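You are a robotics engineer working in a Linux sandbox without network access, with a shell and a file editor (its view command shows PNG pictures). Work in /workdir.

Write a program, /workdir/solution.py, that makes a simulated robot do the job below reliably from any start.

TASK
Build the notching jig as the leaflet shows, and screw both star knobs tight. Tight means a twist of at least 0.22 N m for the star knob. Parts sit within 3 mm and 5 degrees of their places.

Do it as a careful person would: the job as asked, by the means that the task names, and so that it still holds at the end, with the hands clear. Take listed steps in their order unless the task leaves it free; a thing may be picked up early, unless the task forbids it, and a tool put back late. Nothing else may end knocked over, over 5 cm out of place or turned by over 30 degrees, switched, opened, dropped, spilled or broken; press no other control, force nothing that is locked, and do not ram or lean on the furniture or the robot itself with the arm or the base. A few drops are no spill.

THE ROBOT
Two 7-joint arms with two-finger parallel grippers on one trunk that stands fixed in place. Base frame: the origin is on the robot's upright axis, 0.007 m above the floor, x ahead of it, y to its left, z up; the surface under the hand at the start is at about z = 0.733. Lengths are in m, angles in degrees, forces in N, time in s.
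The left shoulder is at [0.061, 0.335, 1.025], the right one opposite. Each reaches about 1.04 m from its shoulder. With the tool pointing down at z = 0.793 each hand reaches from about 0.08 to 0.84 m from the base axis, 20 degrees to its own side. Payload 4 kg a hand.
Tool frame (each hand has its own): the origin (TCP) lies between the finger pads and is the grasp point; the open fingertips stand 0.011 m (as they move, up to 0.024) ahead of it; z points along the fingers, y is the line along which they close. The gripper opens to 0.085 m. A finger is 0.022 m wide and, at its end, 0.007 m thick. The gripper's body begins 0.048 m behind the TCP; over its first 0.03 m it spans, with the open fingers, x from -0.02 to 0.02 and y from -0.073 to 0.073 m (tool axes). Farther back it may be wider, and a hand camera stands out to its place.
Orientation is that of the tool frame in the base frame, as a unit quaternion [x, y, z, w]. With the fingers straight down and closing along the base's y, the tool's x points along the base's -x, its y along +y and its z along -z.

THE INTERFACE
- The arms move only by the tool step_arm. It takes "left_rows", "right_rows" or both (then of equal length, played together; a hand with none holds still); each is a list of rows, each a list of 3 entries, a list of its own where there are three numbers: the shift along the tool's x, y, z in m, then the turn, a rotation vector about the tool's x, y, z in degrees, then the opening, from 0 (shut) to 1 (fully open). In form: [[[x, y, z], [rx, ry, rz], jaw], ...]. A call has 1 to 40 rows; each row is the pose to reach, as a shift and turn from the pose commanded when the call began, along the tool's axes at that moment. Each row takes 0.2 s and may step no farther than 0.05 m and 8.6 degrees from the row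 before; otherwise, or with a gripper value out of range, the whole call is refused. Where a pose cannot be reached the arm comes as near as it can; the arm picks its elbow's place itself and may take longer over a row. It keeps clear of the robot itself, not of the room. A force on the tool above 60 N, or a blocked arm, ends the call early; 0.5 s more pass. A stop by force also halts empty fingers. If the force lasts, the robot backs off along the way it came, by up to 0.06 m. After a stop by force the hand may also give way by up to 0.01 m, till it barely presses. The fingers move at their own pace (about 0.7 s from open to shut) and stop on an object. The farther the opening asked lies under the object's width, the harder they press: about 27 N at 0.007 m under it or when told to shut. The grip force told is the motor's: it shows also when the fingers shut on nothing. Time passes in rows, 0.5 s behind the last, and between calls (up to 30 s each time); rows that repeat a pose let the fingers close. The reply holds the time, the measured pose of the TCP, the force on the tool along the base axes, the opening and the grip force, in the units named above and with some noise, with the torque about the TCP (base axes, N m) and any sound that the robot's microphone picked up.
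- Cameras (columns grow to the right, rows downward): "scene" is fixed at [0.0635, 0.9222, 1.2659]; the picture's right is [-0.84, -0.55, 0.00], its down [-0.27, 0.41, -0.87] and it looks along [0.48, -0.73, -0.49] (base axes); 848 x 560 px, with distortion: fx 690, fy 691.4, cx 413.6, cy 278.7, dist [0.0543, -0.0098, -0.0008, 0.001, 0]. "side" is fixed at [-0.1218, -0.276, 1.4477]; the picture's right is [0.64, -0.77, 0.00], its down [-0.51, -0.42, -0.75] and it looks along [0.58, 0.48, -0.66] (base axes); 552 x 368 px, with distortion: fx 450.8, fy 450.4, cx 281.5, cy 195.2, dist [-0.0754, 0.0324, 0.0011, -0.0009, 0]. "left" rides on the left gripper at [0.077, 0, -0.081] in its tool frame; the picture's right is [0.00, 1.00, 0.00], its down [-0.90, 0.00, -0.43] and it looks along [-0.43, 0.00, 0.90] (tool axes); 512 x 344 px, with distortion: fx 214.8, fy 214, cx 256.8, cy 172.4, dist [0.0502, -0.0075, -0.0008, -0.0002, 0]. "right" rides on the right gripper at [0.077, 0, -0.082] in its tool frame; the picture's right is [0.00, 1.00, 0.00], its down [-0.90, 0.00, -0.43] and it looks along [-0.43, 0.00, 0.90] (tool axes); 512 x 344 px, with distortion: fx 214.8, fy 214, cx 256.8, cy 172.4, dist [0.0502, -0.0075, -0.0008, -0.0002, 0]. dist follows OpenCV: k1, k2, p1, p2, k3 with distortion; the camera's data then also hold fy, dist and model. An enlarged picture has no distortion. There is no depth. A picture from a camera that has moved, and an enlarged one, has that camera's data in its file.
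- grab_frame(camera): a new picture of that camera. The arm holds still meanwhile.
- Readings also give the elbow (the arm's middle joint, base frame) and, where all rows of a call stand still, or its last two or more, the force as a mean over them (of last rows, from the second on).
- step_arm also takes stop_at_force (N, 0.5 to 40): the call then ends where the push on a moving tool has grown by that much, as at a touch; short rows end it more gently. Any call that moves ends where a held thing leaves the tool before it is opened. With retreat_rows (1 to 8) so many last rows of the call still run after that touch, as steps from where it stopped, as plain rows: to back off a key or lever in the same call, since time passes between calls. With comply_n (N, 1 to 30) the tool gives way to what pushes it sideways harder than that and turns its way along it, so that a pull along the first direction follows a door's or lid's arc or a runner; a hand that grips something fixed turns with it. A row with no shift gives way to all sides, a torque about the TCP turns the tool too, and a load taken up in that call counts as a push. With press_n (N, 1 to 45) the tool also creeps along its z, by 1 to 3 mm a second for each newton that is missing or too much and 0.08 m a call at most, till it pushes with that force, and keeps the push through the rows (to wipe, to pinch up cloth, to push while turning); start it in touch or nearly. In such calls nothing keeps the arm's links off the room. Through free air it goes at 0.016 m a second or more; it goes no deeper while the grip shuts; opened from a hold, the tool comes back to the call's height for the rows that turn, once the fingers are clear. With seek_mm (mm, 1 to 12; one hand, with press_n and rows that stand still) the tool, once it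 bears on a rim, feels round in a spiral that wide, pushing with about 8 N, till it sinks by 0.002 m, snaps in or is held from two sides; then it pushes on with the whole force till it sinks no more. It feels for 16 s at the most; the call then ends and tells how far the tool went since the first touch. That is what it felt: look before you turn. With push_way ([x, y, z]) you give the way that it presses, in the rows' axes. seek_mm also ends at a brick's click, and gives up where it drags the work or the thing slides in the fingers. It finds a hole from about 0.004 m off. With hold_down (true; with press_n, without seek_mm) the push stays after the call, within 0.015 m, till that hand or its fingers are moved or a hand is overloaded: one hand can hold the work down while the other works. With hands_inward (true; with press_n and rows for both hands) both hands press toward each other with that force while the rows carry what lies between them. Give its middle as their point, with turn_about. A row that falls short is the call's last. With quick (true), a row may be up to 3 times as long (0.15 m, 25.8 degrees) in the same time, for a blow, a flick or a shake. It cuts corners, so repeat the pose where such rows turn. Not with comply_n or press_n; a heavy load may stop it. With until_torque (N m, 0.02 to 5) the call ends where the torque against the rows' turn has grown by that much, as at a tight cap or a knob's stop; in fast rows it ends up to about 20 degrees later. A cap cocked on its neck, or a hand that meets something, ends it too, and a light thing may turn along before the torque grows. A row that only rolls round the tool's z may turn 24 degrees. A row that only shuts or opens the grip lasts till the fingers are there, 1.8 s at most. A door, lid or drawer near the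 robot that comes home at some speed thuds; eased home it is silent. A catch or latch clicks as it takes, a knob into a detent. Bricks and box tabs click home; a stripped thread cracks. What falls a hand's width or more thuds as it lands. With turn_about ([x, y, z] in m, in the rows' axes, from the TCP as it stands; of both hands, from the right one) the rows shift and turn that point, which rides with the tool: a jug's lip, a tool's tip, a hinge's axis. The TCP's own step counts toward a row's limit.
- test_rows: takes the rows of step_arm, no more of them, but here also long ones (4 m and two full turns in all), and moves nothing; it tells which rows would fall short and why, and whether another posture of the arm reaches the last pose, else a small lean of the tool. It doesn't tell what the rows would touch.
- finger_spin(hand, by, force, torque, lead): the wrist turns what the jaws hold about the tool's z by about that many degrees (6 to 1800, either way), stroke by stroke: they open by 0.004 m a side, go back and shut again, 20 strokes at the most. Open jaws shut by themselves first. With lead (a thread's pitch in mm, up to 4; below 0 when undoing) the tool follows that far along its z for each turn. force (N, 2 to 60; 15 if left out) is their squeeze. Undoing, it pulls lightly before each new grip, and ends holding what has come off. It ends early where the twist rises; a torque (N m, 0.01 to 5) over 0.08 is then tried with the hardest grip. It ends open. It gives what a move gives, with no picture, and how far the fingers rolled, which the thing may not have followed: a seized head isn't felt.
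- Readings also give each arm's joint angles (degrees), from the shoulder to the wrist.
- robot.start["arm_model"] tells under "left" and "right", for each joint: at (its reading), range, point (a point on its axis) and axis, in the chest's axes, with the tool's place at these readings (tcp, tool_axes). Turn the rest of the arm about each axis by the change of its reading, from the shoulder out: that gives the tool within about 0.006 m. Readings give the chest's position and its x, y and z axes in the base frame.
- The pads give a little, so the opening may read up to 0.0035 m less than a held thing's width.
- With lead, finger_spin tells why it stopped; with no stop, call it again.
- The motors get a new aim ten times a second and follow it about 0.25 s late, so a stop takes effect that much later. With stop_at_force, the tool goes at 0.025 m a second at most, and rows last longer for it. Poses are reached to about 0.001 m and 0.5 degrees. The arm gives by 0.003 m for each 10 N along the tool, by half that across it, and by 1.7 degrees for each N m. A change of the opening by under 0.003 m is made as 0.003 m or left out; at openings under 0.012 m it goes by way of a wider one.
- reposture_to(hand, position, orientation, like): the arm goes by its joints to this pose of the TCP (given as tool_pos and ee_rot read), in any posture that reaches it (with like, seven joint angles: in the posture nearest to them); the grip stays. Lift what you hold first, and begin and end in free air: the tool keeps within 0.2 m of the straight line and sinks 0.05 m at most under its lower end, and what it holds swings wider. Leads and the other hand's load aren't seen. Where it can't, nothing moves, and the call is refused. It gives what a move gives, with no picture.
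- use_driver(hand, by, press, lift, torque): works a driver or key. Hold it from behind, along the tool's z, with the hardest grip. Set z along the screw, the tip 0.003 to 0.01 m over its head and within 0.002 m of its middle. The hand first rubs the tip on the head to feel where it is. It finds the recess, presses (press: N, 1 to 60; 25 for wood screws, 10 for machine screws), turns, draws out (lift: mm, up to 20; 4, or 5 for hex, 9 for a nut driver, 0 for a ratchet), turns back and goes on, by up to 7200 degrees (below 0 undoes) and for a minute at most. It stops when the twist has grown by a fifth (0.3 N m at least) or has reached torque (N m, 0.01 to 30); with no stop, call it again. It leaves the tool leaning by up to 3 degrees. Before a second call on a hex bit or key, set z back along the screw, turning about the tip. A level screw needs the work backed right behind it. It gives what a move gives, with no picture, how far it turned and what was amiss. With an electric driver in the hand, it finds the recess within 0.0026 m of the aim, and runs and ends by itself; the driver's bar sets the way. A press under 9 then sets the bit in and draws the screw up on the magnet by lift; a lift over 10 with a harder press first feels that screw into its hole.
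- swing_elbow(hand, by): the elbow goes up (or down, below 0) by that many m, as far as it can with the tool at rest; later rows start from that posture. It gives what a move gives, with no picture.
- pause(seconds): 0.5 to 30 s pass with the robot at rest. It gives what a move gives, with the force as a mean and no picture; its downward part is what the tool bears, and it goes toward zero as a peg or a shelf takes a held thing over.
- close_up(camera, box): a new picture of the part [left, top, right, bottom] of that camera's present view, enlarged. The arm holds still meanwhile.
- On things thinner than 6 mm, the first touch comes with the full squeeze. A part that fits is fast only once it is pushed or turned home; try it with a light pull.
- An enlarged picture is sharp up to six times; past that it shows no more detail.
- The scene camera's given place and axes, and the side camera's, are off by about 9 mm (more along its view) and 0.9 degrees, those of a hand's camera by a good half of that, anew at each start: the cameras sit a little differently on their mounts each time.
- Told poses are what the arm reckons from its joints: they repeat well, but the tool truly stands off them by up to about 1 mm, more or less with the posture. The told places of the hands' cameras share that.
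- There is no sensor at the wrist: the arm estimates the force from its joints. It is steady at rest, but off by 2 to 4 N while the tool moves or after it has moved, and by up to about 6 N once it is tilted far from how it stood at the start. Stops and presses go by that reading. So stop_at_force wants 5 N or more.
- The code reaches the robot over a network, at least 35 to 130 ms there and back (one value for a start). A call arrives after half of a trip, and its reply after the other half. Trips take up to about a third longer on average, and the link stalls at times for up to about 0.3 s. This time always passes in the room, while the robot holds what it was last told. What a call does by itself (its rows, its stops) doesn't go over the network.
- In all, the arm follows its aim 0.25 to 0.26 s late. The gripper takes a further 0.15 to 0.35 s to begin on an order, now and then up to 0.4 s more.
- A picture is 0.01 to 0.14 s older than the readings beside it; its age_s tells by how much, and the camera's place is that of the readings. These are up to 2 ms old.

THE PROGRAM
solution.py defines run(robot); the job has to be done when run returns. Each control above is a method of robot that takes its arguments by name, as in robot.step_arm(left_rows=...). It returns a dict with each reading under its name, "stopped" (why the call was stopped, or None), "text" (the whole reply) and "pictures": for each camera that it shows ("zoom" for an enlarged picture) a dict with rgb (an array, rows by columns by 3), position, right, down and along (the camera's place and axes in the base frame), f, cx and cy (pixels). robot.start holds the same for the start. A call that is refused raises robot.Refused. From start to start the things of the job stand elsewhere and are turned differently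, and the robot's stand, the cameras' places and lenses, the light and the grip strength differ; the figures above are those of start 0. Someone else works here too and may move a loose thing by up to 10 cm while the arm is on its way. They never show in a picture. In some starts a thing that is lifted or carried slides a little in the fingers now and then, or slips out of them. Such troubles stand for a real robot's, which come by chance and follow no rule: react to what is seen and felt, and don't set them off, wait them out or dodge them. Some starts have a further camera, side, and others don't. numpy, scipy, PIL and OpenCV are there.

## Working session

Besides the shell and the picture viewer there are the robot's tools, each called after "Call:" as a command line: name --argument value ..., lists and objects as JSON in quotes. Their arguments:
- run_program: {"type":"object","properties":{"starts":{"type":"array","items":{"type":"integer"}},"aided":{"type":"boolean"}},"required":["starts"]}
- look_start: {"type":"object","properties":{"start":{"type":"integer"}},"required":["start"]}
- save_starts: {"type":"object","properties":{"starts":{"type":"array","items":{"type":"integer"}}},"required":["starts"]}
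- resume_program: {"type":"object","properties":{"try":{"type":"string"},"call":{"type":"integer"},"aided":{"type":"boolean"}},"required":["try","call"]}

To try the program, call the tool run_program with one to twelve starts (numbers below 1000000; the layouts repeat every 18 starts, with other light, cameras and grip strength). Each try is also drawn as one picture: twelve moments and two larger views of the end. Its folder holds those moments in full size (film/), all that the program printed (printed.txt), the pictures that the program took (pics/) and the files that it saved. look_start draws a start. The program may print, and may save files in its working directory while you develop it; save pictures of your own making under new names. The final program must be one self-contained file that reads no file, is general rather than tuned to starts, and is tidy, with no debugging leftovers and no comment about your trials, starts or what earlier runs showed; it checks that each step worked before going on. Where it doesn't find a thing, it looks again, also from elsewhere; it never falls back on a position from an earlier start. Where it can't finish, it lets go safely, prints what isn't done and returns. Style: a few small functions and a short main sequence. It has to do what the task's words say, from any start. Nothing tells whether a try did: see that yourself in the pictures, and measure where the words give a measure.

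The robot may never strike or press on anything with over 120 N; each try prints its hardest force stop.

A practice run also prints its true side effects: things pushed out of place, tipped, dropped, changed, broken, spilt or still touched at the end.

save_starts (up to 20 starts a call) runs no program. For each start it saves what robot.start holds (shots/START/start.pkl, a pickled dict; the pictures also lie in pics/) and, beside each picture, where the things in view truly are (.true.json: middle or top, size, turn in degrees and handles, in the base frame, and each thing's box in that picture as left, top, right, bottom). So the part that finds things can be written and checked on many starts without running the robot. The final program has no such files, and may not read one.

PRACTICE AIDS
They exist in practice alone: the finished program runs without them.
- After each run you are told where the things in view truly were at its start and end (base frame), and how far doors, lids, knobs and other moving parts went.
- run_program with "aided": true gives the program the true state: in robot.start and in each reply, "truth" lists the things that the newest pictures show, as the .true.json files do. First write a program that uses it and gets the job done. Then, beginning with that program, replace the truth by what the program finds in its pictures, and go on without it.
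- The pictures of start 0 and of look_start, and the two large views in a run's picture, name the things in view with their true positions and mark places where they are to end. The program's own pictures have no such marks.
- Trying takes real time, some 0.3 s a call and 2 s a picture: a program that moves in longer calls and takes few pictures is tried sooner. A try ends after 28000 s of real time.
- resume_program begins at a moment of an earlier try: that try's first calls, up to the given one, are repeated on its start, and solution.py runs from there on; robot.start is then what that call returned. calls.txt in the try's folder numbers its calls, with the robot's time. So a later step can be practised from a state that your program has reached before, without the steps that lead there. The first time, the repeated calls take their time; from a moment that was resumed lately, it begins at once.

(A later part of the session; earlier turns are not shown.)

```bash
cd /workdir && cat dev/src/c_fit.py dev/src/d_hand.py
```

```text
# ---------------------------------------------------------------- measuring by edges

class Body:
    """Something whose pose can be fitted: a part, a hand's stance, or a camera on its hand."""

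    def __init__(self, T, shape=None, name=""):
        self.T, self.shape, self.name = T, shape, name

    def hides(self, points, eye):
        back = inv(self.T)
        return self.shape.hides(apply(back, points), apply(back, eye))


class View:
    """A hand camera's picture. The hand's stance carries the fingers' shape."""

    def __init__(self, picture, stance, mount):
        self.stance, self.mount = stance, mount
        self.f, self.middle = picture["f"], np.array([picture["cx"], picture["cy"]]) - PIXEL_SHIFT
        self.rgb = balanced(picture["rgb"].astype(np.float32))

    @property
    def camera(self):
        return self.stance.T @ self.mount.T

    def project(self, points):
        p = apply(inv(self.camera), points)
        return self.middle + self.f * p[..., :2] / np.maximum(p[..., 2:], 1)

    def shows(self, points, others=(), rim=4):
        """Which points lie in the picture, hidden by neither the fingers nor the others."""
        px = self.project(points)
        seen = np.all((px > rim) & (px < np.array(self.rgb.shape[1::-1]) - 1 - rim), axis=1)
        for body in (self.stance, *others):
            seen[seen] = ~body.hides(points[seen], self.camera[:3, 3])
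        return seen


def blueness(rgb):
    return (rgb[..., 2] - rgb[..., 0]) / (rgb[..., 2] + rgb[..., 0] + 6)


def balanced(rgb):
    """The picture without its colour cast, as judged by the table."""
    table = (blueness(cv2.blur(rgb, (5, 5))) > 0.09) & (rgb[..., 2] > 45)
    if table.mean() < 0.03:
        return rgb
    gain = TABLE_COLOUR / np.median(rgb[table], axis=0)
    return rgb * (gain / gain[1]).astype(np.float32)


def like_table(rgb):
    return np.clip((blueness(rgb) - 0.08) / 0.07, 0, 1)


def sample(image, px):
    px = px.astype(np.float32)
    return cv2.remap(image, px[..., 0], px[..., 1], cv2.INTER_LINEAR, borderMode=cv2.BORDER_REPLICATE)


class Edges:
    """The visible edge points of a part in a view, and the contrast found across each of them."""

    def __init__(self, view, part, scene, reach):
        self.view, self.part = view, part
        eye = view.camera[:3, 3]
        edges = part.shape.edges_from(apply(inv(part.T), eye))
        edges = edges[view.shows(apply(part.T, edges[:, :3]))]
        edges = edges[::len(edges) // 500 + 1]
        edges = edges[view.shows(apply(part.T, edges[:, :3]), {part, *scene})]
        self.points = edges[:, :3]
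        if len(edges) == 0:
            return
        world, tangents = apply(part.T, self.points), edges[:, 3:] @ part.T[:3, :3].T
        self.px = view.project(world)
        along = unit(view.project(world + 0.1 * tangents) - self.px)
        self.normals = along[:, ::-1] * (1, -1)
        self.scale = view.f / apply(inv(view.camera), world)[:, 2]
        span = np.ceil(reach * np.median(self.scale)) + 4
        self.steps = np.arange(-span, span + 0.1, 0.5)
        across = self.px[:, None] + self.steps[:, None] * self.normals[:, None]
        colours = np.mean([sample(view.rgb, across + k * along[:, None]) for k in (-1.5, -0.5, 0.5, 1.5)], axis=0)
        colours = cv2.GaussianBlur(colours, (9, 1), 1.4)
        self.slope = norm(np.gradient(colours, 0.5, axis=1), axis=2)
        contrast = self.slope / (norm(colours, axis=2) + 40)
        peaks = (self.slope >= np.roll(self.slope, 1, 1)) & (self.slope > np.roll(self.slope, -1, 1))
        peaks[:, :2] = peaks[:, -2:] = False
        self.merit = peaks * contrast ** 2 / (contrast ** 2 + 0.04 ** 2) * self.plausible(world, colours, scene)

    def plausible(self, world, colours, scene):
        """Favours steps that have the table on just the side where the model has it."""
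        eye = self.view.camera[:3, 3]
        aside = self.normals @ self.view.camera[:3, :2].T * np.maximum(0.8, 1.2 / self.scale)[:, None]
        table = like_table(colours)
        merit = 1.0
        for sign in (-1, 1):
            behind = eye + 1.5 * (world + sign * aside - eye)
            covered = np.any([body.hides(behind, eye) for body in {self.part, *scene}], axis=0)
            seen = table[:, np.clip(np.arange(len(self.steps)) + sign * 5, 0, len(self.steps) - 1)]
            merit = merit * np.where(covered[:, None], 1 - 0.7 * seen, 0.4 + 0.6 * seen)
        return merit

    def match(self, reach):
        """For each point: how many pixels off the best step near it lies, and its merit."""
        now = ((self.view.project(apply(self.part.T, self.points)) - self.px) * self.normals).sum(axis=1)
        spread = np.maximum(reach * self.scale, 1.5)[:, None]
        rows = np.arange(len(now))
        k = np.argmax(self.merit * np.exp(-((self.steps - now[:, None]) / spread) ** 2), axis=1)
        k = k.clip(1, len(self.steps) - 2)
        a, b, c = (self.slope[rows, k + i] for i in (-1, 0, 1))
        fine = (0.25 * (a - c) / np.minimum(a - 2 * b + c, -1e-6)).clip(-0.5, 0.5)
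        return self.steps[k] + fine - now, self.merit[rows, k]

    def rates(self, free):
        """How the points move across their edges, in pixels, as each free body shifts and turns."""
        camera, world = self.view.camera, apply(self.part.T, self.points)
        p = apply(inv(camera), world)
        pull = np.c_[self.normals, -(self.normals * p[:, :2]).sum(axis=1) / p[:, 2]]
        pull = pull @ camera[:3, :3].T * (self.view.f / p[:, 2:])
        frames = {self.part: (self.part.T, 1), self.view.stance: (self.view.stance.T, -1), self.view.mount: (camera, -1)}
        J = np.zeros((len(p), len(free), 6))
        for i, body in enumerate(free):
            if body in frames:
                T, sign = frames[body]
                own = sign * pull @ T[:3, :3]
                J[:, i] = np.c_[own, np.radians(np.cross(apply(inv(T), world), own))]
        return J.reshape(len(p), -1)


def fit(views, parts, free, reach, scene=()):
    """Moves the free bodies ({body: leeway in its six ways}) till the parts' edges lie on those
    in the pictures, looking `reach` mm to each side. Returns the share of edge points that do."""
    before = {body: body.T for body in free}
    stiffness = 1 / np.concatenate([np.array(v, float) for v in free.values()]) ** 2
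    while True:
        found = [Edges(view, part, (*parts, *scene), 1.5 * reach) for view in views for part in parts]
        found = [edges for edges in found if len(edges.points)]
        for _ in range(8):
            H = np.diag(stiffness)
            g = stiffness * np.concatenate([offset(body.T, before[body]) for body in free])
            for edges in found:
                miss, merit = edges.match(reach)
                weight = merit / (1 + (miss / np.maximum(reach * edges.scale, 1)) ** 2) ** 2
                weight /= np.maximum(reach * edges.scale / 2, 1.2) ** 2
                J = edges.rates(free)
                H, g = H + J.T @ (J * weight[:, None]), g + J.T @ (weight * miss)
            for body, step in zip(free, np.linalg.solve(H, g).reshape(-1, 6)):
                body.T = body.T @ pose(step[:3], step[3:])
            reach *= 0.85
        if reach < 0.3:
            break
    hits = [(abs(miss) < np.maximum(1, 0.3 * edges.scale)) & (merit > 0.15)
            for edges in found for miss, merit in [edges.match(reach)]]
    return np.concatenate([np.zeros(10), *hits]).mean()


# ---------------------------------------------------------------- hands

DOWN = pose(turn=(0, 180, 0))


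def upright(place, yaw, lean=(0, 0, 0)):
    """A tool pose that points down, turned by yaw and then leant by a level rotation vector."""
    return pose(place, lean) @ at(yaw=yaw) @ DOWN


def yaw_and_lean(T):
    lean = unit(np.cross(-UP, T[:3, 2])) * np.degrees(np.arccos(np.clip(-T[2, 2], -1, 1)))
    return bearing((pose(turn=-lean) @ T @ DOWN)[:, 0]), lean


def camera_pose(picture):
    axes = Rotation.from_matrix(np.c_[picture["right"], picture["down"], picture["along"]])
    return pose(1000 * np.array(picture["position"]), axes.as_rotvec(degrees=True))


class Hand:
    """One arm with its gripper and its camera. T is the tool's measured pose."""

    def __init__(self, robot, side):
        self.robot, self.side, self.opening = robot, side, 85
        self.sign = 1 if side == "left" else -1
        self.note(robot.start)
        model = robot.start["arm_model"][side]
        joints = 1000 * np.array([*model["point"][1::2], model["tcp"]])
        self.shoulder = 1000 * np.array(robot.start["chest position"]) + joints[0]
        self.upper_arm, self.forearm, self.length = norm(np.diff(joints, axis=0), axis=1)
        self.lens = robot.start["pictures"][side]
        self.told_mount = inv(self.T) @ camera_pose(self.lens)
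        self.mount = Body(self.told_mount)
        self.rest = upright((330, 500 * self.sign, 1060), 180 + 30 * self.sign)

    def note(self, reply):
        self.reply = reply
        turn = Rotation.from_quat(self.reading("ee_rot")).as_rotvec(degrees=True)
        self.T = pose(1000 * self.reading("tool_pos"), turn)
        return reply["stopped"]

    def reading(self, name):
        return np.array(self.reply[f"{self.side}_{name}"])

    @property
    def width(self):
        return 1000 * float(self.reading("gripper_width"))

    def posture(self, T):
        """With the elbow up: the arm's stretch (1 is straight), the wrist's bend and its roll."""
        wrist = T[:3, 3] - self.length * T[:3, 2] - self.shoulder
        far, way = norm(wrist), unit(wrist)
        along = np.clip((self.forearm ** 2 - self.upper_arm ** 2 + far ** 2) / (2 * far * self.forearm), -1, 1)
        forearm = (along * way - np.sqrt(1 - along ** 2) * unit(UP - way * way[2])) @ T[:3, :3]
        return far / (self.upper_arm + self.forearm), np.degrees(np.arccos(forearm[2])), bearing(forearm)

    def strain(self, T):
        """How awkward a pose is for this arm; infinite where it is out of reach."""
        stretch, bend, roll = self.posture(T)
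        if not (0.345 < stretch < 0.985 and 12 < bend < 110):
            return np.inf
        return (30 * max(stretch - 0.93, 0.42 - stretch, 0) + max(30 - bend, 0) / 10
                + abs(roll) / 400 + max(abs(roll) - 150, 0) / 8)

    def play(self, poses, start=None, **options):
        """One call through these poses; tells why it was stopped, if it was."""
        steps = [offset(self.T if start is None else start, T) for T in poses]
        rows = [[(step[:3] / 1000).tolist(), step[3:].tolist(), float(self.opening) / 85] for step in steps]
        return self.note(self.robot.step_arm(**{f"{self.side}_rows": rows}, **options))

    def route(self, goal, detour=0, pace=30):
        """Poses on the way to the goal, turning the way that the wrist allows. With a detour the
        turn is made that much nearer to the robot."""
        (yaw, lean), (goal_yaw, goal_lean) = yaw_and_lean(self.T), yaw_and_lean(goal)
        wrist = -self.sign * self.reading("joint angles")[6]
        roll = self.posture(goal)[2] - wrist - wrap(self.posture(self.T)[2] - wrist)
        turn = roll + wrap(goal_yaw - yaw - roll)
        stops = [np.r_[self.T[:3, 3], yaw, lean], np.r_[goal[:3, 3], yaw + turn, goal_lean]]
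        if detour:
            middle = (stops[0][:3] + stops[1][:3]) / 2
            middle += detour * unit((self.shoulder - middle) * (1, 1, 0))
            stops[1:1] = [np.r_[middle, stop[3:]] for stop in stops]
        poses = []
        for a, b in zip(stops, stops[1:]):
            rows = int(max(norm((b - a)[:3]) / pace, norm((b - a)[3:]) / 7)) + 1
            poses += [upright(v[:3], v[3], v[4:]) for v in np.linspace(a, b, rows + 1)[1:]]
        return poses

    def follow(self, poses):
        poses, start = [*poses, poses[-1], poses[-1]], self.T
        for k in range(0, len(poses), 16):
            stopped = self.play(poses[k:k + 16], start)
            start = poses[k:k + 16][-1]
            miss = offset(self.T, start)
            if stopped or norm(miss[:3]) > 15 or norm(miss[3:]) > 6:
                raise Trouble(f"the {self.side} hand's move ended early ({stopped or 'out of reach'})")

    def move(self, goal, pace=30):
        self.follow(self.route(goal, pace=pace))

    def settle(self, goal, within=0.3):
        """Small corrections, till the tool stands right over the goal."""
        for attempt in range(10):
            aside, turned = norm(goal[:2, 3] - self.T[:2, 3]), abs(offset(self.T, goal)[3:]).max()
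            if max(aside, turned, abs(goal[2, 3] - self.T[2, 3]) / 3) < within * (1 + attempt / 10):
                return
            self.move(goal)

    def lower(self, by, step=1.5, force=8):
        """Straight down, stopping at a touch. Returns how far the tool stayed short."""
        floor = self.T[2, 3] - by
        depths = np.linspace(0, by, min(int(by / step), 37) + 2)[1:]
        self.play([at(z=-depth) @ self.T for depth in (*depths, by)], stop_at_force=force)
        return self.T[2, 3] - floor

    def rise(self, by):
        """Straight up, gently at first."""
        heights = by * np.linspace(0, 1, int(np.sqrt(by)) + 2)[1:] ** 2
        self.follow([at(z=height) @ self.T for height in heights])

    def jaws(self, opening):
        self.opening = opening
        self.play([self.T] * 3)

    def look(self, *regions):
        """One enlarged picture of each region (some points, or None for all there is to see)."""
        pictures = [self.robot.close_up(camera=self.side, box=self.box(region))["pictures"]["zoom"] for region in regions]
        stance = Body(camera_pose(pictures[-1]) @ inv(self.told_mount), gripper_shape(self.width))
        return [View(picture, stance, self.mount) for picture in pictures]

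    def box(self, region):
        size = np.array(self.lens["rgb"].shape[1::-1])
        if region is None:
            return [0, 0, *size.tolist()]
        p = apply(inv(self.T @ self.mount.T), region)
        rays = (p[:, :2] / np.maximum(p[:, 2:], 1)).clip(-2, 2)
        rays *= 1 + self.lens["dist"][0] * (rays ** 2).sum(axis=1, keepdims=True)
        px = (rays * self.lens["f"] + (self.lens["cx"], self.lens["cy"])).clip(0, size)
        half = size * np.clip(((np.ptp(px, axis=0) + 16) / size).max(), 1 / 6, 1) / 2
        middle = np.clip((px.min(axis=0) + px.max(axis=0)) / 2, half, size - half)
        return [int(v) for v in (*(middle - half), *(middle + half))]
```

```bash
cd /workdir && cat dev/src/f_job.py dev/tail_log.py dev/tail_aided.py
```

```text
# ---------------------------------------------------------------- the job

PIXEL_SHIFT = 0.0
TABLE_COLOUR = np.array([72.0, 92.0, 112.0])
LYING = (10, 10, 0.5, 0.15, 0.15, 10)
CARRY_HEIGHT = 108


class Part(Body):
    """A part of the kit. It looks the same after a turn by `period`, belongs at `seat` on its
    base, and first meets that base `entry` higher up. A grip is the jaws' yaw, the width there,
    the height of the contact and how far the fingertips reach past it."""

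    def __init__(self, name, shape, period=360, base=None, seat=None, entry=0, grips=()):
        super().__init__(None, shape, name)
        self.period, self.base, self.seat, self.entry, self.grips = period, base, seat, entry, grips
        self.mounted = False

    @property
    def corners(self):
        return apply(self.T, np.vstack(self.shape.corners))

    def turns(self):
        return [at(yaw=yaw) for yaw in range(0, 360, self.period)]

    def holds(self, leans):
        """The ways to hold it: the tool's pose on the part, the width between the jaws, a cost."""
        for (rank, (yaw, width, height, depth)), flip, lean in itertools.product(enumerate(self.grips), (0, 180), leans):
            aside = np.clip(-lean / 4, -5, 5) if depth < 5 else 0
            depth -= (11 - abs(aside)) * abs(np.sin(np.radians(lean))) * (depth > 5)
            tool = at(0, 0, height, yaw + flip) @ DOWN @ pose(turn=(0, lean, 0)) @ at(-aside, 0, depth - fingertips(width))
            yield tool, width, rank + abs(lean) / 15


class Job:
    def __init__(self, robot):
        self.robot = robot
        self.hands = [Hand(robot, "left"), Hand(robot, "right")]
        self.table = 740.0
        deck = self.deck = Part("deck", deck_shape())
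        self.holder = Part("washer holder", holder_shape())
        self.leaflet = Part("leaflet", leaflet_shape())
        self.index = Part("index block", slab(40, 6, 1, 17), 180, deck, at(52, 48, 14, 90), 6, [(0, 6, 14, 6)])
        self.fence = Part("fence", fence_shape(), 360, deck, at(0, 58, 20), 53.2, [(0, 20, 46, 17)])
        self.washers = [Part("washer", washer_shape(), 20, deck, at(x, 58, 62), 11.2, [(0, 24, 1.5, 4)]) for x in (-125, 125)]
        self.knobs = [Part("star knob", knob_shape(), 72, deck, at(x, 58, 65), 8.2, [(90, 37, 19, 13)]) for x in (-125, 125)]
        self.stop = Part("stop block", stop_shape(), 180, self.fence, at(-68, 0, 4, 90), 38, [(90, 41, 38, 14), (0, 30, 46, 6)])
        self.bridge = Part("bridge", bridge_shape(), 180, deck, at(0, -70, 20), 14, [(0, 18, 23, 16)])
        self.steps = [self.index, self.fence, *self.washers, *self.knobs, self.stop, self.bridge]

    @property
    def scene(self):
        return [body for body in (self.deck, self.holder, self.leaflet, *self.steps) if body.T is not None]

    # ---- moving about

    def crowding(self, points, ignore=None):
        """A cost for how near these points come to the things on the table."""
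        gaps = [body.shape.distance(apply(inv(body.T), points)).min() for body in self.scene if body is not ignore]
        return sum(max(10 - gap, 0) ** 2 / 20 + 100 * (gap < 0) for gap in gaps)

    def take_turn(self, hand):
        """The other hand makes room for this one."""
        for other in self.hands:
            if other is not hand and norm(offset(other.T, other.rest)[:3]) > 20:
                self.robot_rest(other)

    def robot_rest(self, hand):
        if hand.T[2, 3] < self.table + 200:
            self.fly(hand, hand.rest)
        yaw = bearing(hand.rest[:3, 3] - hand.shoulder)
        like = [-hand.sign * yaw, 0, 0, 105, 0, 75, 0]
        if abs(hand.reading("joint angles") - like).max() > 25 or norm(offset(hand.T, hand.rest)[:3]) > 20:
            hand.note(self.robot.reposture_to(hand=hand.side, position=(hand.rest[:3, 3] / 1000).tolist(), like=like,
                                              orientation=Rotation.from_matrix(hand.rest[:3, :3]).as_quat().tolist()))

    def fly(self, hand, goal, held=None):
        """Through the air to the goal, by the route with the most room."""
        points, grip = hand_points(hand.opening)[::3], None
        if held:
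            grip = inv(hand.T) @ held.T
            points = np.r_[points, apply(grip, held.shape.edges[::10, :3])]
        routes = [hand.route(goal, detour) for detour in (0, 1, 100, 200)]
        costs = [k / 10 + max(self.crowding(apply(T, points), held) + 50 * np.isinf(hand.strain(T)) for T in route[::2])
                 for k, route in enumerate(routes)]
        hand.follow(routes[np.argmin(costs)])
        if held:
            held.T = hand.T @ grip

    def plan(self, part, goal, leans):
        """The best hand and hold to take the part to the goal, with both as that hold names them."""
        best = (np.inf,)
        for hand, (tool, width, cost) in itertools.product(self.hands, part.holds(leans)):
            points, ends = apply(tool, hand_points(width + 12)), []
            lift = max(1 - points[:, 2].min(), 0)
            cost += 100 * (part.shape.distance(points).min() < 2)
            for end, raised in ((part.T, 0), (goal, lift)):
                high = at(z=max(self.table + CARRY_HEIGHT - end[2, 3], 20))
                options = [(max(hand.strain(T @ tool), hand.strain(high @ T @ tool)), T) for T in (end @ turn for turn in part.turns())]
                options = [(c + self.crowding(apply(at(z=raised) @ T, points), part), T) for c, T in options if c < np.inf]
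                ends.append(min(options, key=lambda option: option[0], default=(np.inf, None)))
            cost += ends[0][0] + ends[1][0]
            if cost < best[0]:
                best = (cost, hand, tool, width, ends[0][1], inv(goal) @ ends[1][1], lift)
        return best

    # ---- measuring

    def measure(self, views, part, reach, leeway=LYING):
        """Fits the part in the views; what is mounted on the deck goes with the deck."""
        before = part.T
        share = fit(views, [part], {part: leeway}, reach, self.scene)
        if share < 0.5:
            part.T = before
            raise Trouble(f"the {part.name} is not where it was expected")
        for other in self.steps:
            if other.mounted and part is self.deck:
                other.T = part.T @ inv(before) @ other.T

    def measure_held(self, hand, part, reach):
        """The part's pose in the tool's frame."""
        views = hand.look(part.corners)
        across = abs(hand.T[:3, 1] @ part.T[:3, :3])
        self.measure(views, part, reach, np.r_[np.full(3, 2), 0.5 + 5 * across])
        return inv(views[0].stance.T) @ part.T

    # ---- steps

    def pick(self, hand, part, tool, width):
        self.take_turn(hand)
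        hand.opening = max(width + 12, 24)
        self.fly(hand, at(z=self.table + CARRY_HEIGHT - part.T[2, 3]) @ part.T @ tool)
        self.measure(hand.look(part.corners), part, 4)
        above = part.corners[:, 2].max() + 36 - (part.T @ tool)[2, 3]
        hand.move(at(z=above) @ part.T @ tool)
        self.measure(hand.look(part.corners), part, 2)
        hand.settle(at(z=above) @ part.T @ tool, 0.4)
        if hand.lower(hand.T[2, 3] - (part.T @ tool)[2, 3], 3) > 2:
            raise Trouble(f"the fingers met something over the {part.name}")
        hand.jaws(0)
        if abs(hand.width - width + 1) > 3.5:
            raise Trouble(f"the fingers missed the {part.name}")
        grip = self.measure_held(hand, part, 3)
        hand.rise(self.table + CARRY_HEIGHT - part.T[2, 3])
        part.T = hand.T @ grip

    def present(self, hand, part, seat):
        """Brings the held part just over the place where it enters its seat."""
        goal = part.base.T @ seat
        self.fly(hand, at(z=max(self.table + CARRY_HEIGHT - goal[2, 3], 20)) @ goal @ inv(part.T) @ hand.T, part)
        for reach in (4, 2):
            grip = self.measure_held(hand, part, reach)
            views = hand.look(None, apply(part.base.T @ seat, circle(0, 0, 0, 45, 8)))
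            for base in dict.fromkeys((self.deck, part.base)):
                self.measure(views, base, reach)
            hand.settle(part.base.T @ seat @ at(z=part.entry + 4) @ inv(grip), 0.3 if reach == 2 else 1)
            part.T = hand.T @ grip
        return grip

    def insert(self, hand, part, seat, grip, lift):
        height = offset(part.base.T @ seat, hand.T @ grip)[2]
        short = hand.lower(height - lift + (0 if lift else 0.7))
        if short > 1.8:
            raise Trouble(f"the {part.name} does not go home")
        part.T = hand.T @ grip

    def let_go(self, hand, part, goal):
        hand.jaws(max(hand.width + 10, 16))
        hand.rise(40)
        part.T = goal
        self.measure(hand.look(part.corners), part, 3, (3,) * 6)
        hand.rise(max(self.table + CARRY_HEIGHT + 24 - hand.T[2, 3], 1))

    def mount(self, part):
        screwed = part in self.knobs
        cost, *choice = self.plan(part, part.base.T @ part.seat, [0] if screwed else range(-30, 31, 10))
        if cost > 100:
            raise Trouble(f"no way to take the {part.name} to its place")
        hand, tool, width, part.T, turn, lift = choice
        seat = part.seat @ turn
        self.pick(hand, part, tool, width)
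        grip = self.present(hand, part, seat)
        if screwed:
            self.screw(hand, part, seat, grip)
        else:
            self.insert(hand, part, seat, grip, lift)
            self.let_go(hand, part, part.base.T @ seat)
        part.mounted = True

    def survey(self):
        views = []
        for hand, ys in zip(self.hands, ((540, 370, 200), (-260, -100, 60))):
            self.take_turn(hand)
            for y in ys:
                hand.move(upright((540, y, 1040), 180 + 70 * hand.sign, (0, -8, 0)), 45)
                views += hand.look(None)
        return views

    def calibrate(self, hand):
        """Finds how the camera sits on the hand, from views of the deck from several sides."""
        self.take_turn(hand)
        views, out = [], (self.deck.T[:3, 3] - hand.shoulder) * (1, 1, 0)
        outward = np.cross(unit(out), UP) * max(norm(out) - 540, 0) / 7.5
        for tip, roll in ((-24, -70), (-24, 70), (24, 70), (24, -70)):
            T = upright(self.deck.T[:3, 3], bearing(out) + 180 + roll, outward + tip * unit(out)) @ at(-15, 0, -195)
            self.fly(hand, T)
            views += hand.look(self.deck.corners)
        free = {self.deck: (10, 10, 10, 0.15, 0.15, 5), hand.mount: (5, 5, 5, 0.6, 0.6, 0.6)}
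        fit(views, [self.deck], free, 12)
        share = fit(views, [self.deck], {**free, **{view.stance: (0.3,) * 3 + (0.05,) * 3 for view in views}}, 2, self.scene)
        if share < 0.5:
            raise Trouble("the deck cannot be made out")
        self.table = self.deck.T[2, 3]



# ======== development tail: logging
import time as _time, pickle as _pickle
np.set_printoptions(precision=2, suppress=True, linewidth=200)
_LOG = open('log.txt', 'w')
def log(*a): print(*a, file=_LOG, flush=True)
class Spy:
    def __init__(s, robot):
        s._r = robot; s.start = robot.start; s.Refused = robot.Refused; s.n = 0; s.truth = {}; s.last = robot.start
        s.rec = open('rec.pkl', 'wb'); _pickle.dump(('start', {}, robot.start), s.rec)
    def __getattr__(s, name):
        def call(**kw):
            r = getattr(s._r, name)(**kw); s.n += 1; s.last = r
            _pickle.dump((name, kw, r), s.rec); s.rec.flush()
            side = kw.get('hand') or ('left' if 'left_rows' in kw else 'right' if 'right_rows' in kw else None)
            if side and 'time' in r:
                rows = kw.get(side + '_rows')
                extra = {k: v for k, v in kw.items() if not k.endswith('rows') and k not in ('hand', 'position', 'orientation', 'like')}
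                other = {k: v for k, v in r.items() if not k.startswith(('left', 'right', 'chest')) and k not in ('text', 'time', 'truth', 'pictures', 'stopped')}
                log(f"   #{s.n} t={r['time']} {name[:4]} {side[0]}", (f"{len(rows)}r {np.array(rows[-1][0]) * 1000} {np.round(rows[-1][1], 1)}" if rows else ''), extra or '',
                    '->', np.array(r[side + '_tool_pos']) * 1000, 'F', r[side + '_force'], 'Tz', r[side + '_torque'][2], 'w', round(r[side + '_gripper_width'] * 1000, 1), r[side + '_grip_force'],
                    'q', np.round(r[side + '_joint angles']).astype(int).tolist(), r['stopped'] or '', other or '')
            return r
        return call
_fit = fit
def fit(views, parts, free, reach, scene=()):
    b = {k: k.T for k in free}; t = _time.time()
    q = _fit(views, parts, free, reach, scene)
    log('  fit', [p.name for p in parts], len(views), f'r{reach} q={q:.2f} {_time.time() - t:.1f}s', *[offset(b[k], k.T) for k in list(free)[:2]], '@', parts[0].T[:3, 3], round(bearing(parts[0].T[:, 0]), 2))
    return q
def _traced(name):
    f = getattr(Job, name)
    def g(self, *a, **k):
        log(name.upper(), [getattr(x, 'name', None) or x.side for x in a if isinstance(x, (Body, Hand))], 'call', getattr(self.robot, 'n', ''))
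        r = f(self, *a, **k)
        if name == 'plan': log('  plan', round(r[0], 2), *([r[1].side, offset(DOWN, r[2]), r[3]] if len(r) > 1 else []))
        return r
    setattr(Job, name, g)
for _n in ('plan', 'pick', 'present', 'insert', 'let_go', 'calibrate', 'screw', 'survey', 'relay', 'locate', 'recover'):
    if hasattr(Job, _n): _traced(_n)

def from_truth(job, things):
    seen = {}
    for t in things: seen[(t['name'], tuple(t['centre']))] = t
    slots = {'jig deck': [job.deck], 'low bridge': [job.bridge], 'dark index block': [job.index], 'notched fence': [job.fence], 'stop block': [job.stop],
             'washer': list(job.washers), 'star knob': list(job.knobs), 'washer holder': [job.holder], 'leaflet': [job.leaflet]}
    fix = {'dark index block': at(yaw=90), 'star knob': at(-1.5), 'leaflet': at(0, -96.5)}
    for t in seen.values():
        if slots.get(t['name']):
            slots[t['name']].pop(0).T = at(t['centre'][0] * 1000, t['centre'][1] * 1000, t['foot_top_z'][0] * 1000, t['yaw']) @ fix.get(t['name'], np.eye(4))
def state(job):
    return dict(table=job.table, mounts=[h.mount.T.tolist() for h in job.hands], told=[h.told_mount.tolist() for h in job.hands],
                parts=[(None if b.T is None else b.T.tolist(), b.mounted) for b in (job.deck, job.holder, job.leaflet, *job.steps)])
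def screw(self, hand, part, seat, grip):
    _pickle.dump(dict(state(self), call=self.robot.n, side=hand.side, seat=seat.tolist(), grip=grip.tolist()), open('state.pkl', 'wb'))
    raise Trouble('stop here')
Job.screw = screw
def run(robot):
    robot = Spy(robot); job = Job(robot); things = list(robot.start['truth'])
    _look = Hand.look
    def look(self, *r):
        v = _look(self, *r); things.extend(robot.last['truth']); return v
    Hand.look = look
    try:
        for hand in job.hands: job.robot_rest(hand)
        job.survey(); from_truth(job, things)
        for hand in job.hands[::-1]: job.calibrate(hand)
        for part in job.steps: job.mount(part)
    except Trouble as e:
        print('TROUBLE', e, robot.n)
```

```bash
cd /workdir && cat runs/010_start0/log.txt; ls runs/010_start0 runs/010_start0/pics; cat dev/vis.py dev/sheet.py
```

```text
   #1 t=7.9 repo l   -> [ 330.2  500.5 1059.9] F [1.7, 1.9, 0.1] Tz -0.05 w 85.3 0.1 q [-22, 2, 11, 102, 0, 76, 3]  
   #2 t=15.4 repo r   -> [ 329.7 -499.5 1060.1] F [-0.6, 0.9, -0.4] Tz -0.31 w 85.3 0.1 q [-20, 2, 13, 102, 0, 76, 3]  
SURVEY [] call 2
   #3 t=17.6 step l 8r [201.52  70.36  20.33] [ -6.2   5.2 -40. ]  -> [ 539.9  539.5 1039.7] F [2.6, 2.4, -0.9] Tz -0.12 w 85.3 0.1 q [-17, 25, 14, 77, -10, 72, -38]  
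   #5 t=19.5 step l 6r [-159.22   58.13   -0.34] [-0.2  0.  -0. ]  -> [ 540.   369.6 1040. ] F [0.8, 2.7, 0.2] Tz -0.21 w 85.3 0.1 q [3, 18, 11, 86, -5, 68, -61]  
   #7 t=21.4 step l 6r [-159.35   58.05   -0.45] [-0.  -0.1 -0. ]  -> [ 540.3  200.4 1040.1] F [0.8, 0.9, 0.5] Tz -0.11 w 85.3 0.1 q [22, 21, 8, 82, -1, 69, -84]  
   #9 t=26.7 repo l   -> [ 330.2  499.9 1059.7] F [0.5, 0.0, -0.9] Tz -0.04 w 85.3 0.1 q [-22, 2, 11, 102, 0, 76, 2]  
   #10 t=29.3 step r 10r [  62.25 -312.53   20.95] [ 6.1  5.2 39.9]  -> [ 540.  -260.2 1038.9] F [-1.6, 1.9, 0.1] Tz -0.35 w 85.3 0.2 q [10, 19, 2, 85, 1, 68, -79]  
   #12 t=31.2 step r 6r [-150.48  -54.95   -1.14] [0.2 0.  0. ]  -> [ 540.1 -100.  1039.9] F [-1.7, 3.2, -1.2] Tz -0.34 w 85.3 0.0 q [27, 26, 0, 74, 4, 73, -99]  
   #14 t=33.1 step r 6r [-150.37  -54.66   -0.17] [0.2 0.  0. ]  -> [ 539.3   60.  1039.8] F [-1.1, 1.0, 0.0] Tz -0.42 w 85.3 0.1 q [42, 40, 0, 50, 5, 84, -112]  
CALIBRATE ['right'] call 15
   #16 t=36.7 step r 14r [-254.15  228.44   96.88] [ 10.4  16.  -61.7]  -> [255.3 220.2 900.7] F [0.1, 0.3, 0.6] Tz -0.31 w 85.3 0.2 q [81, 44, -6, 76, 34, 65, -109]  
   #18 t=40.6 step r 16r [19.89  6.61 -0.63] [  -0.    -0.1 -106.7]  -> [271.7 211.4 909.6] F [-0.8, 0.5, 0.4] Tz -0.38 w 85.3 0.0 q [68, 45, -27, 76, 49, 72, -9]  
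   #19 t=42.6 step r 7r [-3.77  5.36 -0.2 ] [  0.   -0.  -33.3]  -> [277.5 208.4 912.7] F [0.6, 1.3, 0.6] Tz -0.36 w 85.3 0.0 q [64, 46, -33, 76, 52, 74, 23]  
   #21 t=45.1 step r 9r [-133.23   40.37   73.37] [16.1 44.7  4.6]  -> [416.3 135.6 902.4] F [-2.7, 3.7, 0.9] Tz -0.25 w 85.3 0.0 q [12, 58, -61, 74, 26, 62, 69]  
   #23 t=49.1 step r 16r [19.66 -7.36  0.55] [  0.3  -0.1 106.8]  -> [398.7 144.  910.4] F [-2.5, 3.0, 2.4] Tz -0.24 w 85.3 0.0 q [23, 47, -34, 75, -1, 59, -21]  
   #24 t=51.1 step r 7r [-3.98 -5.22  0.2 ] [-0.  -0.1 33.4]  -> [393.2 146.1 913.1] F [-2.5, 2.6, 1.0] Tz -0.25 w 85.3 0.1 q [28, 45, -26, 75, -9, 60, -50]  
  fit ['deck'] 4 r12 q=0.97 0.1s [-0.25 -0.1  -0.08  0.21  0.02 -0.25] [ 2.21 -1.57  4.53 -0.1   0.09  0.28] @ [354.03 212.74 732.92] 74.75
  fit ['deck'] 4 r2 q=0.97 0.1s [ 0.02 -0.02  0.04 -0.06  0.02  0.12] [-0.08  0.1  -0.02  0.02  0.04 -0.09] @ [354.06 212.75 732.96] 74.86
CALIBRATE ['left'] call 25
   #26 t=55.5 step r 16r [ -36.29  398.17 -233.53] [-10.6  14.7  15.1]  -> [ 349.3 -303.8 1013.2] F [-0.8, 1.6, 0.5] Tz -0.19 w 85.3 0.1 q [-13, 4, -12, 109, -6, 72, -20]  
   #27 t=57.9 step r 9r [ 53.65 184.65 -63.74] [-3.3  7.2  6.6]  -> [ 330.1 -500.3 1057.5] F [0.2, 1.6, 2.5] Tz -0.34 w 85.3 0.0 q [-29, 2, 4, 102, 0, 76, 3]  
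   #28 t=61.8 step l 16r [-48.08 178.59 136.44] [-25.2   0.8 107.8]  -> [377.4 321.4 923.5] F [0.7, -0.1, -2.6] Tz -0.14 w 85.3 0.0 q [-22, 20, -9, 112, -16, 62, 102]  
   #29 t=63.1 step l 4r [16.77 -5.88 22.58] [-1.2  2.4 13.7]  -> [383.3 298.8 906.9] F [0.4, -0.1, -2.6] Tz -0.07 w 85.3 0.1 q [-23, 23, -13, 112, -17, 59, 114]  
   #31 t=67.1 step l 16r [19.06  5.92  0.62] [   0.1    0.  -106.9]  -> [377.7 281.2 914.6] F [1.2, 0.8, -3.4] Tz -0.12 w 85.3 0.0 q [-4, 21, 8, 114, -25, 62, 14]  
   #32 t=69.1 step l 7r [-3.51  5.16  0.19] [  0.    0.  -33.4]  -> [375.1 276.1 916.8] F [1.7, 0.6, -1.6] Tz -0.16 w 85.3 0.0 q [1, 20, 14, 115, -27, 63, -18]  
   #34 t=71.9 step l 9r [-131.87   48.09   75.03] [16.3 45.1 -0.1]  -> [314.3 129.2 906.1] F [1.6, 1.2, -0.1] Tz -0.03 w 85.3 0.0 q [81, 24, 32, 115, 10, 56, -104]  
   #36 t=75.8 step l 16r [19.98 -7.73  0.45] [  0.3   0.2 106.9]  -> [321.4 148.1 913.9] F [1.2, -0.4, 1.2] Tz -0.11 w 85.3 0.1 q [59, 20, 7, 115, 21, 59, -7]  
   #37 t=77.8 step l 7r [-4.12 -5.27  0.17] [ 0.1 -0.  33.4]  -> [323.9 153.2 916.7] F [0.7, -0.3, -0.4] Tz -0.07 w 85.3 0.2 q [53, 20, 0, 115, 24, 60, 24]  
  fit ['deck'] 4 r12 q=0.95 0.1s [-0.08  0.08 -0.14  0.03 -0.03  0.04] [-1.58  0.21 -4.74 -0.14  0.35  0.17] @ [353.96 212.7  732.83] 74.91
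  fit ['deck'] 4 r2 q=0.94 0.1s [ 0.06  0.   -0.01 -0.02  0.    0.03] [-0.16  0.1   0.05  0.02  0.03 -0.02] @ [353.97 212.76 732.82] 74.94
PLAN ['index block'] call 38
  plan 3.77 right [ -0.     0.   -31.92   0.     0.     0.  ] 6
PICK ['right', 'index block'] call 38
   #39 t=82.4 step l 16r [-333.59    0.45    1.66] [ -24.3    6.7 -107.7]  -> [ 329.   462.6 1043.4] F [2.0, 0.3, -0.5] Tz -0.07 w 85.3 0.0 q [14, -3, 37, 110, 4, 71, 6]  
   #40 t=83.8 step l 4r [ 11.95 -37.33 -14.22] [ -1.9  -1.9 -13.6]  -> [ 330.  501. 1059.] F [2.0, -1.0, -1.7] Tz -0.11 w 85.3 0.1 q [8, 1, 43, 103, -1, 76, 5]  
   #41 t=86.6 repo l   -> [ 330.3  500.2 1060. ] F [0.9, 0.7, -1.4] Tz -0.16 w 85.3 0.1 q [-27, 2, 6, 102, 0, 76, 3]  
   #42 t=90.5 step r 16r [-113.92 -434.94  124.96] [ -0.2   0.1 -85.3]  -> [449.1 -66.  933.5] F [-1.8, 1.5, 1.4] Tz -0.23 w 24.4 0.1 q [15, 31, -29, 90, 17, 63, 7]  
   #43 t=93.0 step r 10r [212.23 -74.63  61.89] [ -0.1  -0.1 -42.7]  -> [507.6 150.1 871.2] F [-0.9, 1.0, 1.0] Tz -0.25 w 24.4 0.0 q [36, 60, -33, 46, 28, 80, 38]  
  fit ['index block'] 1 r4 q=0.95 0.0s [-0.12 -0.11  0.52 -0.03 -0.   -0.38] @ [507.87 151.11 733.52] -82.38
   #45 t=94.8 step r 5r [ 1.31  0.57 84.67] [-0.1  0.2  0.4]  -> [507.7 151.8 787. ] F [-0.9, 2.5, -0.4] Tz -0.34 w 24.4 0.0 q [36, 66, -32, 51, 31, 70, 36]  
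  fit ['index block'] 1 r2 q=0.95 0.0s [-0.1   0.16  0.18 -0.01 -0.01 -0.01] @ [508.01 151.23 733.71] -82.39
   #47 t=96.1 step r 3r [-0.61  0.25  0.29] [0.2 0.  0.3]  -> [508.1 151.3 786.5] F [-2.8, 2.0, 1.2] Tz -0.27 w 24.4 0.1 q [36, 66, -32, 52, 31, 70, 35]  
   #48 t=98.3 step r 8r [ 0.   -0.06 20.87] [-0. -0. -0.] {'stop_at_force': 8} -> [508.3 151.4 765.4] F [0.0, 1.8, 1.2] Tz -0.27 w 24.4 0.1 q [36, 67, -32, 52, 32, 68, 35]  
   #49 t=99.9 step r 3r [-0.  0.  0.] [-0. -0. -0.]  -> [508.3 151.4 765.5] F [-1.6, 1.6, 1.7] Tz -0.25 w 6.0 25.3 q [35, 67, -32, 52, 31, 67, 35]  
  fit ['index block'] 1 r3 q=0.91 0.0s [-0.29  0.37  0.07 -0.22  0.2  -0.07] @ [508.34 151.56 733.78] -82.46
   #51 t=103.2 step r 13r [   0.78   -0.4  -107.04] [-0. -0.  0.]  -> [508.2 152.2 872.8] F [-2.2, 1.2, 1.0] Tz -0.24 w 6.0 25.4 q [36, 60, -33, 46, 28, 80, 38]  
PRESENT ['right', 'index block'] call 51
   #52 t=107.1 step r 16r [ 137.98 -159.61    1.69] [ -0.5  -0.1 106. ]  -> [331.9 268.2 871.2] F [-0.5, 3.0, -1.1] Tz -0.29 w 6.0 25.2 q [62, 58, -12, 47, 10, 77, -79]  
   #53 t=108.3 step r 3r [-11.96  -5.55   0.02] [-0.   0.   6.6]  -> [321.1 275.7 871.5] F [-1.9, 2.3, -0.7] Tz -0.42 w 6.0 25.6 q [63, 58, -10, 45, 9, 78, -86]  
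  fit ['index block'] 1 r4 q=0.88 0.0s [-0.69  0.32  1.97 -0.11  3.52  0.85] @ [321.79 274.56 841.57] 165.84
  fit ['deck'] 2 r4 q=0.96 0.1s [-0.28 -0.14  0.21 -0.03 -0.07 -0.14] @ [354.04 212.45 733.02] 74.8
   #57 t=110.3 step r 5r [ 0.71 -0.82 83.77] [ 0.5 -4.1  1. ]  -> [322.4 275.7 788.1] F [-0.7, 1.1, -0.2] Tz -0.22 w 6.0 25.6 q [60, 63, -11, 50, 7, 67, -85]  
  fit ['index block'] 1 r2 q=0.83 0.0s [-3.74  0.42  4.64 -0.13  2.46  0.11] @ [324.97 274.05 762.17] 164.65
  fit ['deck'] 2 r2 q=0.94 0.1s [-0.03 -0.01 -0.02  0.04  0.05 -0.  ] @ [354.04 212.41 733.  ] 74.8
   #61 t=111.8 step r 3r [-2.78 -0.38  4.52] [-0.6 -2.5 -0.1]  -> [319.3 276.8 786.1] F [-0.6, 0.2, 5.6] Tz -0.36 w 6.0 25.5 q [59, 64, -12, 49, 5, 69, -83]  
   #62 t=113.0 step r 3r [ 0.45 -0.24  2.27] [ 0.1 -0.1  0.2]  -> [319.2 276.8 786.1] F [-1.4, -0.7, 8.6] Tz -0.39 w 6.0 25.7 q [59, 64, -12, 49, 5, 69, -83]  
   #63 t=114.2 step r 3r [ 0.55 -0.27  2.25] [ 0.1 -0.1  0.2]  -> [319.5 277.4 783.3] F [-2.5, -0.6, 6.6] Tz -0.2 w 6.0 25.9 q [60, 64, -12, 49, 5, 69, -83]  
   #64 t=115.4 step r 3r [ 0.11  0.41 -0.51] [ 0.  -0.2 -0.1]  -> [319.8 277.  783. ] F [-2.2, 0.0, 6.5] Tz -0.24 w 6.0 25.5 q [59, 65, -13, 48, 5, 69, -83]  
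   #65 t=116.6 step r 3r [-0.33  0.11 -0.76] [0.1 0.7 0.2]  -> [319.4 277.  783.2] F [-0.8, 1.0, 5.6] Tz -0.28 w 6.0 26.1 q [59, 64, -12, 49, 5, 68, -83]  
INSERT ['right', 'index block'] call 65
   #66 t=118.3 step r 8r [ 1.12 -0.04 10.05] [-0. -0.  0.] {'stop_at_force': 8} -> [319.4 277.  783.2] F [0.1, 2.7, 1.2] Tz -0.26 w 6.0 25.4 q [59, 64, -14, 49, 7, 68, -84] stopped in row 6 (right hand): the force on the tool changed by as much as was asked; the commanded pose now lies on the row's line, as far along as the tool got {'stopped in row 6 (right hand)': "the force on the tool changed by as much as was asked; the commanded pose now lies on the row's line, as far along as the tool got"}
runs/010_start0:
calls.txt
film
film.png
log.txt
pics
printed.txt
rec.pkl
solution.py

runs/010_start0/pics:
000_left.json
000_left.png
000_right.json
000_right.png
000_scene.json
000_scene.png
000_side.json
000_side.png
006_zoom.json
006_zoom.png
008_zoom.json
008_zoom.png
011_zoom.json
011_zoom.png
015_zoom.json
015_zoom.png
017_zoom.json
017_zoom.png
020_zoom.json
020_zoom.png
022_zoom.json
022_zoom.png
026_zoom.json
026_zoom.png
028_zoom.json
028_zoom.png
032_zoom.json
032_zoom.png
039_zoom.json
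039_zoom.png
043_zoom.json
043_zoom.png
045_zoom.json
045_zoom.png
049_zoom.json
049_zoom.png
057_zoom.json
057_zoom.png
059_zoom.json
059_zoom.png
064_zoom.json
064_zoom.png
069_zoom.json
069_zoom.png
070_zoom.json
070_zoom.png
071_zoom.json
071_zoom.png
074_zoom.json
074_zoom.png
075_zoom.json
075_zoom.png
076_zoom.json
076_zoom.png
import numpy as np, cv2
from numpy.linalg import inv
def overlay(S,view,parts,scene=(),up=1,fingers=True):
    im=np.clip(view.rgb,0,255).astype(np.uint8)
    if up!=1: im=cv2.resize(im,None,fx=up,fy=up,interpolation=cv2.INTER_CUBIC)
    im=np.ascontiguousarray(im)
    for p in parts:
        e=S.Edges(view,p,(*parts,*scene),1)
        if not len(e.points): continue
        miss,merit=e.match(0.3)
        ok=(abs(miss)<np.maximum(1,0.3*e.scale))&(merit>0.15)
        for (u,v),o in zip((e.px+0.5)*up-0.5,ok):
            u,v=int(round(u)),int(round(v))
            im[v,u]=(0,255,0) if o else (255,0,255)
    if fingers:
        for c in view.stance.shape.corners:
            w=S.apply(view.stance.T,c)
            px=((view.project(w)+0.5)*up).clip(-5000,5000).astype(np.int32)
            cv2.polylines(im,[cv2.convexHull(px)],True,(255,255,0),1)
    return im
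def sheet(ims,out='/workdir/pics/a.png',cols=3,labels=None):
    h,w=ims[0].shape[:2]; rows=(len(ims)+cols-1)//cols
    a=np.zeros((h*rows,w*cols,3),np.uint8)
    for i,im in enumerate(ims):
        im=np.ascontiguousarray(im)
        if labels: cv2.putText(im,str(labels[i]),(3,12),0,0.45,(255,255,0))
        a[(i//cols)*h:(i//cols)*h+im.shape[0],(i%cols)*w:(i%cols)*w+im.shape[1]]=im[:h,:w]
    cv2.imwrite(out,a[...,::-1])
import sys,glob
from PIL import Image,ImageDraw
def sheet(fs,out='pics/a.png',cols=3,w=512,h=346):
    im=Image.new('RGB',(w*cols,h*((len(fs)+cols-1)//cols)))
    for i,f in enumerate(fs):
        a=Image.open(f).convert('RGB'); a=a.resize((w,int(a.size[1]*w/a.size[0])),Image.LANCZOS); ImageDraw.Draw(a).text((3,3),f.split('/')[-1],fill='yellow')
        im.paste(a,((i%cols)*w,(i//cols)*h))
    im.save(out)
if __name__=='__main__':
    run=sorted(glob.glob('runs/%03d_*'%int(sys.argv[1])))[0]
    fs=[f for f in sorted(glob.glob(run+'/pics/*.png')) if '/000_' not in f]
    if len(sys.argv)>2: 
        a,b=int(sys.argv[2]),int(sys.argv[3]); fs=[f for f in fs if a<=int(f.split('/')[-1].split('_')[0])<=b]
    cols=int(sys.argv[4]) if len(sys.argv)>4 else 3
    w=int(sys.argv[5]) if len(sys.argv)>5 else 512
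    sheet(fs,cols=cols,w=w,h=int(w*346/512))
```

```bash
cd /workdir && python3 dev/sheet.py 10 57 76
```

```text
(no output)
```

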